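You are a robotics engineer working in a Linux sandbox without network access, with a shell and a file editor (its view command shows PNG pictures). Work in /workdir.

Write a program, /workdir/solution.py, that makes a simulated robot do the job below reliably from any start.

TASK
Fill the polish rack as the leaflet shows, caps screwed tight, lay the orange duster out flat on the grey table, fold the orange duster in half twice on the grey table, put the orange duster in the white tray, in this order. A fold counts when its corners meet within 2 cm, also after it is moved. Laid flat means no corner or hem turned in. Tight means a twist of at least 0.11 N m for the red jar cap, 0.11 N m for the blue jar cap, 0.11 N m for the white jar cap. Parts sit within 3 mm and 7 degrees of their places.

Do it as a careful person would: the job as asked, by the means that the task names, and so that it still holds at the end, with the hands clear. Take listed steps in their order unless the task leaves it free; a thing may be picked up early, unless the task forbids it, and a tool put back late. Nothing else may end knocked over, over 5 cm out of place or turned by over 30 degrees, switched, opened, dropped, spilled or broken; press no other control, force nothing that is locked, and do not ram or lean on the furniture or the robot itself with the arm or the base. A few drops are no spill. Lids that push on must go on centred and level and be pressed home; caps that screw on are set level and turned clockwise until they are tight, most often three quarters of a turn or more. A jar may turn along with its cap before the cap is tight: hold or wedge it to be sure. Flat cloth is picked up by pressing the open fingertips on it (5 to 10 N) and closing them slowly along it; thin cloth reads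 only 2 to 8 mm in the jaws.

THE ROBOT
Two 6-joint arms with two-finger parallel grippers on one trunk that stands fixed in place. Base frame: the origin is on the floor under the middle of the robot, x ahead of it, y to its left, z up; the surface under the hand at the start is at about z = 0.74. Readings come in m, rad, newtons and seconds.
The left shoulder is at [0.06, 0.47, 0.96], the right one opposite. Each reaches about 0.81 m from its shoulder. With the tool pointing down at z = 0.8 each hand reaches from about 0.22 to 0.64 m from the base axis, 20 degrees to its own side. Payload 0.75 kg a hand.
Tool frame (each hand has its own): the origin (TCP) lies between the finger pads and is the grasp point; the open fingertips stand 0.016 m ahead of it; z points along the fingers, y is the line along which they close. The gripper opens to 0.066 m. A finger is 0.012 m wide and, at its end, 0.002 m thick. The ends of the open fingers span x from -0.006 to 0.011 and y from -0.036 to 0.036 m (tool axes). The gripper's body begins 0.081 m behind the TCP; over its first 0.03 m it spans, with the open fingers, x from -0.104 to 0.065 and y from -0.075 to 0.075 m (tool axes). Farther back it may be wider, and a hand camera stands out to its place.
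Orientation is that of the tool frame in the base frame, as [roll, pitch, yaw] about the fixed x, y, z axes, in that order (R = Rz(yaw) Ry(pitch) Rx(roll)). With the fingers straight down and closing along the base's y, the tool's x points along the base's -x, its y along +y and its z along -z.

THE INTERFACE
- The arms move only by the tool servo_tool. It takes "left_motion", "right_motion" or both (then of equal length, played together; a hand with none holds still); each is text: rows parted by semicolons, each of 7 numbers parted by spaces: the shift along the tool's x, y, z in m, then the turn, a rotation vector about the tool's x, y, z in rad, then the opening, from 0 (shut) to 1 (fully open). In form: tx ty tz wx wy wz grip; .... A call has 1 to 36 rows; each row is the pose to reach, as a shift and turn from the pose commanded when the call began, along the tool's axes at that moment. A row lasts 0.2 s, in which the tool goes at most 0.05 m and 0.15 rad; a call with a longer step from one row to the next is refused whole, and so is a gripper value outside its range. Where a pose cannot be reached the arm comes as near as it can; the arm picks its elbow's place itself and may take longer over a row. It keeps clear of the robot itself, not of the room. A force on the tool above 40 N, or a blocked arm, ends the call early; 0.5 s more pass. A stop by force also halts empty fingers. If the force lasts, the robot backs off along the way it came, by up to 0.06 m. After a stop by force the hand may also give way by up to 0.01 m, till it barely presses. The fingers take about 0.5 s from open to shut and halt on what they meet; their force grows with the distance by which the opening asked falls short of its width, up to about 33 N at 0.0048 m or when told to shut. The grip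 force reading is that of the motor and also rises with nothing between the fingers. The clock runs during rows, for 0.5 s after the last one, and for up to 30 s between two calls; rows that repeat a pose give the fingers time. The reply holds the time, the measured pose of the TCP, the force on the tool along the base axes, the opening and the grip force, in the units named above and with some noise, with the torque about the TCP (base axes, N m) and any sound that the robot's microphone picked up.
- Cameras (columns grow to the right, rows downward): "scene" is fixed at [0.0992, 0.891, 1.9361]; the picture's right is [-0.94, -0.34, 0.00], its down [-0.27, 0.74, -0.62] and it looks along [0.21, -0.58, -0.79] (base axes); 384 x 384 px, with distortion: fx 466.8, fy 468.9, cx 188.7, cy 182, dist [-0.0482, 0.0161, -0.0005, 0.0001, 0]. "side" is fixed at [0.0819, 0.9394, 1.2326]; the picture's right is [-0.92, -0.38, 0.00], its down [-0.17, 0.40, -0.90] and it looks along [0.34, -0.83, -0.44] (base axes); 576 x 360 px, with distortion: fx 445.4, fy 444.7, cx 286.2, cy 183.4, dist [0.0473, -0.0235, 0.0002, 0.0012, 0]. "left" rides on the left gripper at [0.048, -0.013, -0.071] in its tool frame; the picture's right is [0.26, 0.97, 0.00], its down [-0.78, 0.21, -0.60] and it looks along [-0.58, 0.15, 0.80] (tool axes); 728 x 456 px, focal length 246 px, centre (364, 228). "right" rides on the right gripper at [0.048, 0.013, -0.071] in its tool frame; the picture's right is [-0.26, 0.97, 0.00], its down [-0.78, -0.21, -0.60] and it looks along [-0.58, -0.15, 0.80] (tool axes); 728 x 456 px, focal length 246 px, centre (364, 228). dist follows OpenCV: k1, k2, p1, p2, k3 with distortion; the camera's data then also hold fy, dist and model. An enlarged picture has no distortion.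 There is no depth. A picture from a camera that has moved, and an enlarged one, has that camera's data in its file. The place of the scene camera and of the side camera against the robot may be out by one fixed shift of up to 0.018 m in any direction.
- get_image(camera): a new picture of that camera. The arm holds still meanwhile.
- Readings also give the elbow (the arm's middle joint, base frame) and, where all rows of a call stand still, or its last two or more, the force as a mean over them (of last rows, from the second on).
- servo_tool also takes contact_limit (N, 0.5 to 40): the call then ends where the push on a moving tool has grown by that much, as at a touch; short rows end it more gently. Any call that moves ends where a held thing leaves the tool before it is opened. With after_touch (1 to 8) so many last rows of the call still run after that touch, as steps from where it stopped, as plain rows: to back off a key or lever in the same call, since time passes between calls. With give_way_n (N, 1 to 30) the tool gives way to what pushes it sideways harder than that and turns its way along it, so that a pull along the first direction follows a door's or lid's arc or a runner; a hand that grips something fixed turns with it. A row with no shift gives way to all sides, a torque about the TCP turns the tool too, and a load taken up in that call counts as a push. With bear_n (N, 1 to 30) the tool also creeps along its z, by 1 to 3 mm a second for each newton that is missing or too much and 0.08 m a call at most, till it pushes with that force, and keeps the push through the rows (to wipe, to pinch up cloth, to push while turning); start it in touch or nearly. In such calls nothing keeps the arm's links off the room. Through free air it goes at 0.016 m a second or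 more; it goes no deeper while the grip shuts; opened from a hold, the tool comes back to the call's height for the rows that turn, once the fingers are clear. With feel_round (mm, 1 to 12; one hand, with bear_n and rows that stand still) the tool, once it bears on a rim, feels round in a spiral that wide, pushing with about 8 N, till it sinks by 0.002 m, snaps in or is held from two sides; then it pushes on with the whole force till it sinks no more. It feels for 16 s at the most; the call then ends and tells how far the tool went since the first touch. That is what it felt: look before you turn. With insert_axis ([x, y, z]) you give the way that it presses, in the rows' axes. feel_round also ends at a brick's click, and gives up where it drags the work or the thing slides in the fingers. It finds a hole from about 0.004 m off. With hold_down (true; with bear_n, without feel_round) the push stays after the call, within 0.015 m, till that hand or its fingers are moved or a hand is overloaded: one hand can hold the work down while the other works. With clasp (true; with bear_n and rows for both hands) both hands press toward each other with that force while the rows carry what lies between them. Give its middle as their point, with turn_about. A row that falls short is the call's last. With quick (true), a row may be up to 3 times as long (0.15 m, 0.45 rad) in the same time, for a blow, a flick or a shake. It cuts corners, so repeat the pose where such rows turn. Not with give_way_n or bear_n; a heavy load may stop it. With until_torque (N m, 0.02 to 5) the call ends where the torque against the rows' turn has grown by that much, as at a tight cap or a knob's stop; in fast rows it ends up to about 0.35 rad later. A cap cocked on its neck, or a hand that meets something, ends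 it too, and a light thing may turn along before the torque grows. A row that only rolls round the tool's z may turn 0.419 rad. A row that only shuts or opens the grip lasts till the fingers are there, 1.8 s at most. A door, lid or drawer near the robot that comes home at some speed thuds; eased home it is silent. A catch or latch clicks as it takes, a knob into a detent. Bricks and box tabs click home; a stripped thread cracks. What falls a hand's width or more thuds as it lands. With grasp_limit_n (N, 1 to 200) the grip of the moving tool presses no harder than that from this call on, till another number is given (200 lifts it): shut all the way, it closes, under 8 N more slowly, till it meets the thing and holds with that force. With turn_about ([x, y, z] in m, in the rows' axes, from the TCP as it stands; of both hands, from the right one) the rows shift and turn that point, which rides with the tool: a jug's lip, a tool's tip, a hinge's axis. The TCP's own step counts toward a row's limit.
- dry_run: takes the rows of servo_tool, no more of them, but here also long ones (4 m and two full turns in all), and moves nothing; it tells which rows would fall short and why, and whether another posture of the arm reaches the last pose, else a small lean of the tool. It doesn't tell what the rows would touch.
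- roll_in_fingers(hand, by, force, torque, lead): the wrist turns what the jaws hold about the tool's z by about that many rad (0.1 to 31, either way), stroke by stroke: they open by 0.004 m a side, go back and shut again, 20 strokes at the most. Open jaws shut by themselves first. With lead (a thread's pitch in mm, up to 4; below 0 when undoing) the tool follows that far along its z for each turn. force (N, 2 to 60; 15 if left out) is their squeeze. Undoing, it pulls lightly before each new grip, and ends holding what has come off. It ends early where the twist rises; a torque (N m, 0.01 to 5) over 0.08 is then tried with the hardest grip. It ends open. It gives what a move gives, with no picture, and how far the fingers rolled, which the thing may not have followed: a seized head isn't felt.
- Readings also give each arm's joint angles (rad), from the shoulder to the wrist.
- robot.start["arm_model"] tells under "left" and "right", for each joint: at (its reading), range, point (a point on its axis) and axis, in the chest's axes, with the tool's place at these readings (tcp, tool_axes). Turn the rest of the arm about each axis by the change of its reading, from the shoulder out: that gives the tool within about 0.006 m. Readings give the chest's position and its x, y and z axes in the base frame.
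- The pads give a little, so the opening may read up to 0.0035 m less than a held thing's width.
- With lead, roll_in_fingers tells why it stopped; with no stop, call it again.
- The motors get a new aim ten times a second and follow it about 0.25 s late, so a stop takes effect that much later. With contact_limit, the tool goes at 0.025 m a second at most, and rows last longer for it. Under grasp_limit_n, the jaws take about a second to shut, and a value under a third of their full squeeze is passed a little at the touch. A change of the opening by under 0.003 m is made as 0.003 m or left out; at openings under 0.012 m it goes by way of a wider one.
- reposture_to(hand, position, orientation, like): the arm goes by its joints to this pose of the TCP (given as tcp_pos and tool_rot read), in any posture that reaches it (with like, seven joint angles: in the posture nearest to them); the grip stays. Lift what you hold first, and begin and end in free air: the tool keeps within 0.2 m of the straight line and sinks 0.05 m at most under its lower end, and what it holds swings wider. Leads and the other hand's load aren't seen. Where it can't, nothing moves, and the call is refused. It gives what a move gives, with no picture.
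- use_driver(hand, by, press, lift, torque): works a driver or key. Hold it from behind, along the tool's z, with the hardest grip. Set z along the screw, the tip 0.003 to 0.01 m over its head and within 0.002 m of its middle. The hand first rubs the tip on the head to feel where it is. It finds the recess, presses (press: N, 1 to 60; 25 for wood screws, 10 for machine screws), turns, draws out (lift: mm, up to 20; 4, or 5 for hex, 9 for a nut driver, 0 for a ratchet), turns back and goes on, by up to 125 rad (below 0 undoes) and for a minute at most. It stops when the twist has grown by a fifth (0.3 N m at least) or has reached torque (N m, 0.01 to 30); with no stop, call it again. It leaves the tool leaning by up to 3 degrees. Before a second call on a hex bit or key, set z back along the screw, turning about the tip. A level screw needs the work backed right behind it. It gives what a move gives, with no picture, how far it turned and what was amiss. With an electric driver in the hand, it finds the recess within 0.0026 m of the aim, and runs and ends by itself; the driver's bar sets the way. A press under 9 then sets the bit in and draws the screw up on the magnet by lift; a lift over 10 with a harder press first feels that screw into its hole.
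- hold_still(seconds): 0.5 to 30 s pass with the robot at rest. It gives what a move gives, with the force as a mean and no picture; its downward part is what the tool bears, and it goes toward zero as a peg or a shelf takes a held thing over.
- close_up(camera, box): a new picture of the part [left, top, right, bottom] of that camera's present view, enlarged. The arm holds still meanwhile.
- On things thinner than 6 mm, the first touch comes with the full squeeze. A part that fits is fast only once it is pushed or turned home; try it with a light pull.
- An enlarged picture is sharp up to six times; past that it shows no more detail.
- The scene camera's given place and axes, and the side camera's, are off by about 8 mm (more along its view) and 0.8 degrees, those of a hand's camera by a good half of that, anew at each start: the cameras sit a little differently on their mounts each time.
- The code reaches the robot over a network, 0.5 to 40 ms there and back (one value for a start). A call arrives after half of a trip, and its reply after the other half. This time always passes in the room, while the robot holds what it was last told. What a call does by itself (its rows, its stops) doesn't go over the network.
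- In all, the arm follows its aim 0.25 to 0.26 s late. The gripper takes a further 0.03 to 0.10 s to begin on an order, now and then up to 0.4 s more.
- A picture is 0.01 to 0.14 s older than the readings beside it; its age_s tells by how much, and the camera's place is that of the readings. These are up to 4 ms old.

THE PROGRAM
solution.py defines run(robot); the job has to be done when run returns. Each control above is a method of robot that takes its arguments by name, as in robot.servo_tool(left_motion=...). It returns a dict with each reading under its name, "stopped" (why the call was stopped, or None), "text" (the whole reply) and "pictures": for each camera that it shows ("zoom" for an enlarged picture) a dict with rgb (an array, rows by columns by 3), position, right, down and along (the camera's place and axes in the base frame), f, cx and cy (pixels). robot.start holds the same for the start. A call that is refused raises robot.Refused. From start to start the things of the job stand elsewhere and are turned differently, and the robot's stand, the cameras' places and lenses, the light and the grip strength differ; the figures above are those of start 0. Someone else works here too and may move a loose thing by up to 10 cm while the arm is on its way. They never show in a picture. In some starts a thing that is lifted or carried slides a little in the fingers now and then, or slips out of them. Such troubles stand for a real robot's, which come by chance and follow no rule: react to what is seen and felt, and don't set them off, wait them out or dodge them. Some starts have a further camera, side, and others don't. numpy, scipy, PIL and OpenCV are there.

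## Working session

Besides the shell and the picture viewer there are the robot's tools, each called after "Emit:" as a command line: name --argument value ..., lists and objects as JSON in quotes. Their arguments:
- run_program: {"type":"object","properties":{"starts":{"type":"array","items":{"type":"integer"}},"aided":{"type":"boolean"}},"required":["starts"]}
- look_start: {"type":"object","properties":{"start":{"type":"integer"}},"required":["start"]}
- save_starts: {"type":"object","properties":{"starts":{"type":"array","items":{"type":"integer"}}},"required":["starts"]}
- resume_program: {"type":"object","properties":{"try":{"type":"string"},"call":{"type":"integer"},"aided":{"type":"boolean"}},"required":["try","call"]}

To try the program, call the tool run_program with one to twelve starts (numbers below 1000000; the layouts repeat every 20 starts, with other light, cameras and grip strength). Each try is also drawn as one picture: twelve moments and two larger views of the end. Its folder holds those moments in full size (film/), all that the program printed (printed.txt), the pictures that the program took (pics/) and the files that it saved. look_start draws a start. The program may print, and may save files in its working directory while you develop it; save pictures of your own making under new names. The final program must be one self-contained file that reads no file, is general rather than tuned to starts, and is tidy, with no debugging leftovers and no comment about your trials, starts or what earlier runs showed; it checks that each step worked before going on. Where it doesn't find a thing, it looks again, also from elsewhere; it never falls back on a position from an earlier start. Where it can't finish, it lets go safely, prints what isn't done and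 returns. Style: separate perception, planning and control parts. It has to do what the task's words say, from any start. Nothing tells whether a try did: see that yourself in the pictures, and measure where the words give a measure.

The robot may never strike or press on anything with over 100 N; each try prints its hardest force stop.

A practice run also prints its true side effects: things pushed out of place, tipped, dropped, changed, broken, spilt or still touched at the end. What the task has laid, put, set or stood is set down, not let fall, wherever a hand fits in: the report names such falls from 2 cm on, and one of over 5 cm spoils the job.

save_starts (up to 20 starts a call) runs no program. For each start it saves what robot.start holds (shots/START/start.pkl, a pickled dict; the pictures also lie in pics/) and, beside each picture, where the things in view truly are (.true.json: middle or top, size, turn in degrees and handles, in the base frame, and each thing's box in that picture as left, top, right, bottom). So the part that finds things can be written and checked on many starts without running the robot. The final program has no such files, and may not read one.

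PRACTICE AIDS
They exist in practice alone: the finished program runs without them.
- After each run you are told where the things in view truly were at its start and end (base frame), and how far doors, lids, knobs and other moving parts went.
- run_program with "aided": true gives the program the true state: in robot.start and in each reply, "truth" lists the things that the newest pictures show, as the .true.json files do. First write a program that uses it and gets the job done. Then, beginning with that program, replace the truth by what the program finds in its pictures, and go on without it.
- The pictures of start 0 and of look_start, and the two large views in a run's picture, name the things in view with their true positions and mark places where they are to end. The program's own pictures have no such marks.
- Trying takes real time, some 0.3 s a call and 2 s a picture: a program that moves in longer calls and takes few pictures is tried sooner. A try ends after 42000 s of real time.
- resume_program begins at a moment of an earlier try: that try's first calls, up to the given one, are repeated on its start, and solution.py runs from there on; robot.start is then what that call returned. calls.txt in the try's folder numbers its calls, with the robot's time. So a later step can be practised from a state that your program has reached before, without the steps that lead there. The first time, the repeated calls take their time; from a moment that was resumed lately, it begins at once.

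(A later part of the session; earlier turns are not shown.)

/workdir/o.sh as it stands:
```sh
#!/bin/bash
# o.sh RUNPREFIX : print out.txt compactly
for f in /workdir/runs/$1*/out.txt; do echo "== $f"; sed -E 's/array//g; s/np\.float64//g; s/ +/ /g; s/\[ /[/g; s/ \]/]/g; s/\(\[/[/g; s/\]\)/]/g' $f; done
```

View /workdir/view/m.png

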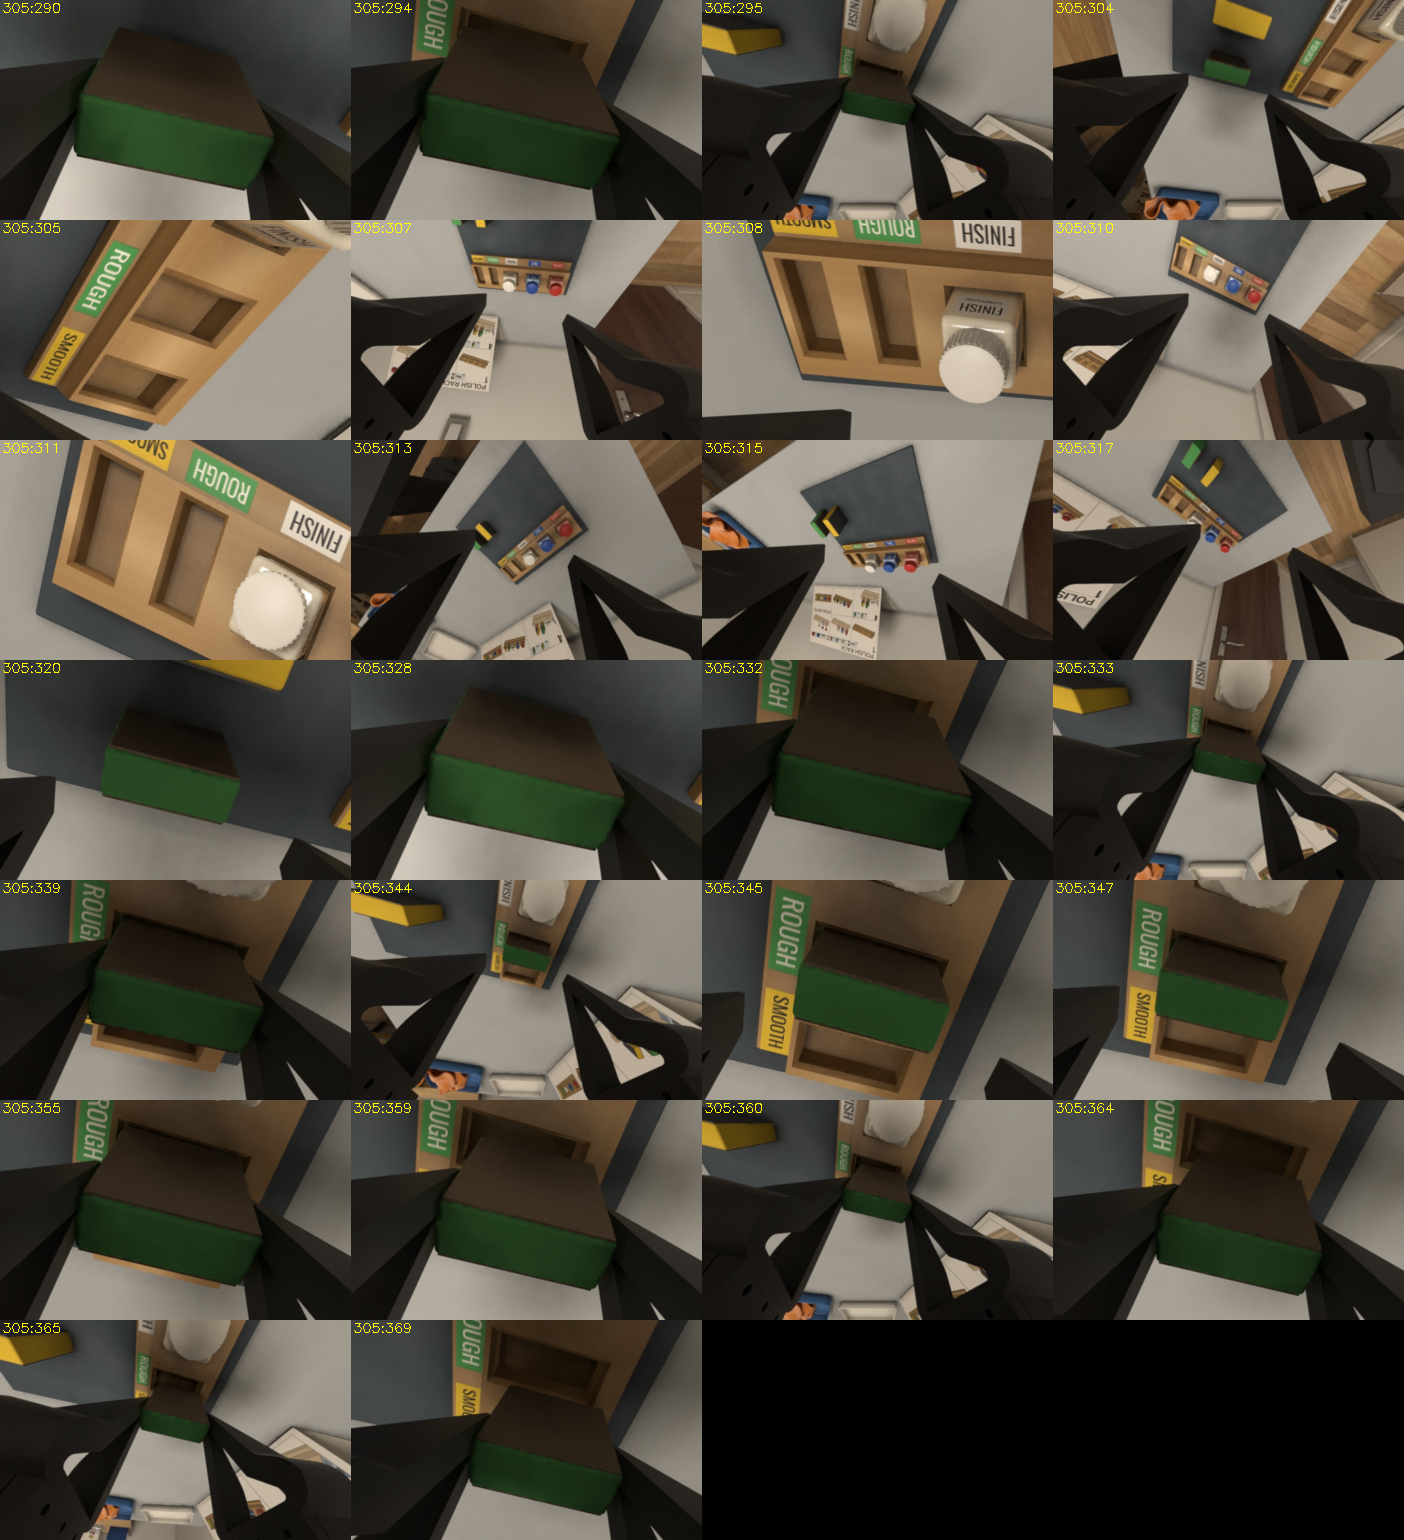

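```bash
cd /workdir && ./o.sh 043_start306 | cut -c1-330 | grep -A22 "cut short" | grep "survey\|call\|PRINT\|best_pose"; ./o.sh 043_start306 | cut -c1-200 | grep -B2 "cut short"; ./o.sh 043_start306 | grep -n "best_pose\|survey" | cut -c1-260 | sed -n '5,12p'; echo;  ./o.sh 043_start310 | cut -c1-330 | grep -A16 "cut short" | grep "survey\|call\|PRINT\|best_pose"; ./o.sh 043 | grep "==\|best_pose" | sed -E 's/^\[[^]]*\] best_pose//' | awk 'BEGIN{ORS=" "} {print} /==/{print "\n"}' | sed -E "s/[(),']//g" | fold -w 230 | head -30; cat runs/043_start306/printed.txt | head
```

```text
[59 137s/208] PRINT Trying again, as the way with the coarse jar was cut short.
[76 160s/250] survey [('coarse jar', '[447.4 409.8 744.8] y-32 t1.2'), ('fine jar', '[492.7 295.3 744.] y2 t2.5'), ('finish jar', '[475.1 449.8 744.] y-31 t0.6'), ('red cap', '[420.4 294.4 744.9] y-0 t6.2'), ('blue cap', '[373.6 421.6 747.6] y0 t18.1'), ('white cap', '[419.8 358.4 749.2] y0 t3.3'), ('rough block', '[458. 202.5 7
[78 178s/261] best_pose ((1.0), (0.7), '[3.1 3.2 0.5] [5. -3.6 -0.9]')
[57 134s/206] fit_in_hand ((0.77), (0.88), '[4.2 0.7 0.5] [-0. 5.6 0.]')
[59 137s/208] call servo_tool {} stopped in row 2 (left hand): the held thing left the tool; the commanded pose is now the measured one []
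[59 137s/208] PRINT Trying again, as the way with the coarse jar was cut short.
32:[76 160s/250] survey [('coarse jar', '[447.4 409.8 744.8] y-32 t1.2'), ('fine jar', '[492.7 295.3 744.] y2 t2.5'), ('finish jar', '[475.1 449.8 744.] y-31 t0.6'), ('red cap', '[420.4 294.4 744.9] y-0 t6.2'), ('blue cap', '[373.6 421.6 747.6] y0 t18.1'), ('w
34:[78 178s/261] best_pose ((1.0), (0.7), '[3.1 3.2 0.5] [5. -3.6 -0.9]')
52:[113 221s/310] best_pose ((1.0), (0.54), '[-0.6 -1.8 3.4] [-4.7 1.5 -1.]')
56:[120 234s/335] survey [('fine jar', '[492.8 297.5 744.1] y1 t1.2'), ('finish jar', '[475.4 449.7 744.2] y-31 t0.6'), ('red cap', '[420.5 294.3 745.] y-0 t6.7'), ('blue cap', '[373.6 421.8 747.5] y0 t17.7'), ('white cap', '[419.9 358.4 749.1] y0 t2.8'), ('ro
58:[123 252s/348] best_pose ((1.0), (0.87), '[-1.1 0.2 2.9] [0.2 1.7 -0.2]')
76:[157 290s/397] best_pose ((1.0), (0.91), '[0. 0.3 1.9] [0.8 1.2 -1.]')
94:[185 326s/440] best_pose ((1.0), (0.72), '[1.4 0.2 2.3] [0. -0. -0.]')
122:[248 417s/570] best_pose ((1.0), (0.97), '[1. -0.4 -1.3] [0. -0. 0.]')

[109 170s/242] PRINT Trying again, as the way with the finish jar was cut short.
[126 190s/278] survey [('finish jar', '[418.1 349.5 747.] y-45 t1.0'), ('red cap', '[362.4 334.1 748.8] y-0 t2.1'), ('blue cap', '[364.1 483.4 747.8] y-0 t2.9'), ('white cap', '[362.2 395.7 749.] y-0 t5.2'), ('rough block', '[397.7 241.9 746.3] y0 t0.9'), ('smooth block', '[397. 287.4 747.6] y2 t0.2')]
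[128 208s/289] best_pose ((1.0), (0.89), '[0.3 1. -1.] [1.2 0.1 0.9]')
== /workdir/runs/043_start302/out.txt 
  1.0 0.85 [-1.4 -0.2 -0.9] [-0.2 2.1 -0.4]  1.0 0.67 [-1. -2.1 -1.4] [-3.6 1.7 -1.1]  1.0 0.86 [0.8 0.6 -0.4] [0.6 -0.1 -0.4]  1.0 0.73 [0.9 0.4 0.1] [0. -0. -0.]  1.0 0.87 [1. -0.4 -0.7] [-0. -0. -0.]  1.0 0.85 [1.1 -0.4 -0.4] [
-0. 0. -0.]  1.0 0.82 [1.2 2.4 0.5] [2.3 -0.6 0.7]  1.0 0.82 [0.5 3.1 0.4] [3.1 -0.6 0.4]  1.0 0.73 [-1.7 -0.9 -2.6] [-0.5 3. -0.9] == /workdir/runs/043_start303/out.txt 
  1.0 0.85 [-0.9 1.7 3.] [2. 0.9 -0.7]  1.0 0.14 [-13. 0.1 4.1] [0.1 -0.2 -2.2]  1.0 0.64 [3.6 -0.1 -0.9] [0.6 -0.6 -1.8]  1.0 0.9 [-0.6 0.1 3.1] [1. 0.1 -3.]  1.0 0.9 [1.5 -0.4 2.] [0. 0. -0.]  1.0 0.92 [1.3 -0.8 1.9] [-0. -0. -0
.]  1.0 0.9 [1.4 -0.5 2.3] [-0. 0. 0.]  1.0 0.78 [1.5 0.6 4.] [-0. -1. -0.2]  1.0 0.78 [1.2 0.6 3.8] [-0.1 -0.9 -0.1]  1.0 0.77 [1.1 1.8 3.4] [0.9 -0.9 -0.5]  1.0 0.74 [1.7 0.5 3.1] [0.8 -1.4 1.]  1.0 0.82 [2.3 -1.7 2.1] [-2.4 -1.
2 0.] == /workdir/runs/043_start305/out.txt 
  1.0 0.9 [1.3 1.1 -0.6] [2. -3.5 0.1]  1.0 0.85 [0.1 0.3 -1.] [0.5 -1.2 0.1]  1.0 0.95 [-0.5 0.1 -0.5] [0.4 0.6 2.5]  1.0 0.88 [-0.6 -0.1 -1.9] [0. -0. 0.]  1.0 0.87 [-0.1 0.3 -1.2] [0. -0. -0.]  1.0 0.88 [0.2 0.3 -1.3] [0. -0. 0
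.]  1.0 0.76 [-1.2 2.6 -0.1] [3. 1. 0.2]  1.0 0.8 [-0.6 2.1 -0.3] [2.7 0.3 0.3]  1.0 0.74 [-2.1 -0.3 -0.3] [-0.5 2.3 -0.9]  1.0 0.76 [-2.1 -1.1 -2.1] [0.1 1.4 -0.5]  1.0 0.75 [-1.5 -1.8 -3.8] [-0.2 0.4 -0.1]  1.0 0.76 [-3.6 0.1 -0
.5] [0.3 3.4 -1.3]  1.0 0.93 [-0.2 -0. -1.2] [0.3 -0.7 -0.2]  1.0 0.91 [-0.8 0.3 -0.7] [0.3 -0.1 -0.1]  1.0 0.95 [-1. -0.2 -1.4] [0. -0.1 -0.2]  1.0 0.9 [-1. -0.3 -1.2] [-0.1 0.5 -1.] == /workdir/runs/043_start306/out.txt 
  1.0 0.16 [-5.7 14. 0.2] [0.2 0. -2.3]  1.0 0.63 [2.5 2.2 2.9] [3. -1.4 -1.1]  1.0 0.7 [3.1 3.2 0.5] [5. -3.6 -0.9]  1.0 0.54 [-0.6 -1.8 3.4] [-4.7 1.5 -1.]  1.0 0.87 [-1.1 0.2 2.9] [0.2 1.7 -0.2]  1.0 0.91 [0. 0.3 1.9] [0.8 1.2 
-1.]  1.0 0.72 [1.4 0.2 2.3] [0. -0. -0.]  1.0 0.97 [1. -0.4 -1.3] [0. -0. 0.]  1.0 0.93 [1. -0.4 -1.6] [-0. -0. -0.]  1.0 0.85 [4.2 0.4 2.3] [0.1 -3.7 1.]  1.0 0.82 [1.1 1. 3.8] [0.8 -0.5 1.2]  1.0 0.84 [1.8 -0.9 1.4] [-0.6 -0.9 
-0.2] == /workdir/runs/043_start310/out.txt 
  1.0 0.83 [1.7 2.1 -1.6] [3.2 -2.3 0.4]  1.0 0.82 [0.7 0.6 -1.6] [0.7 -0.8 -0.2]  1.0 0.9 [0.8 -0.2 -0.9] [-1.2 -1.7 -0.4]  1.0 0.89 [0.3 1. -1.] [1.2 0.1 0.9]  1.0 0.92 [0.3 -0.3 -2.5] [0. 0. -0.]  1.0 0.78 [-0.3 0.2 -1.1] [0.1 
0. -0.]  1.0 0.66 [-0.1 -0.5 -1.4] [0. -0. -0.]  1.0 0.84 [-0.3 -0.2 -0.3] [0.3 0.3 -0.4]  1.0 0.85 [0.1 -0.2 -1.] [1.2 -0.1 0.4]  1.0 0.8 [0.4 -0. -0.7] [1.2 -0.5 0.2]  1.0 0.76 [0.2 -0.2 -0.5] [1.4 -0.1 -0.5]  1.0 0.81 [0.6 2. -
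0.] [2.7 -0.4 2.]  1.0 0.73 [1.2 1.6 -0.5] [2.4 -0.7 2.6] == /workdir/runs/043_start311/out.txt 
  1.0 0.86 [-0.5 0.2 -0.3] [0.3 0.4 -0.3]  1.0 0.9 [-0.5 -0.4 -0.4] [-0.3 0.5 -1.5]  1.0 0.9 [-1. 1.3 0.6] [1.3 1.2 -0.1]  1.0 0.88 [0.5 -0.1 -0.6] [0. 0. -0.]  1.0 0.9 [0.5 0.2 -0.8] [0. -0. -0.]  1.0 0.93 [1. -0.1 -0.6] [0. 0. 0
.]  1.0 0.82 [0.8 -0.1 1.1] [0.4 -0.4 -0.2]  1.0 0.73 [-0.3 0.4 2.1] [1.5 -0. -0.4]  1.0 0.77 [-0.5 0.7 -0.6] [0.8 0.9 -0.4]  1.0 0.77 [-0.4 -1.1 -1.7] [-0.1 0.2 -0.1]  1.0 0.84 [0.6 1.5 0.2] [2.3 -0. 0.2] 
```

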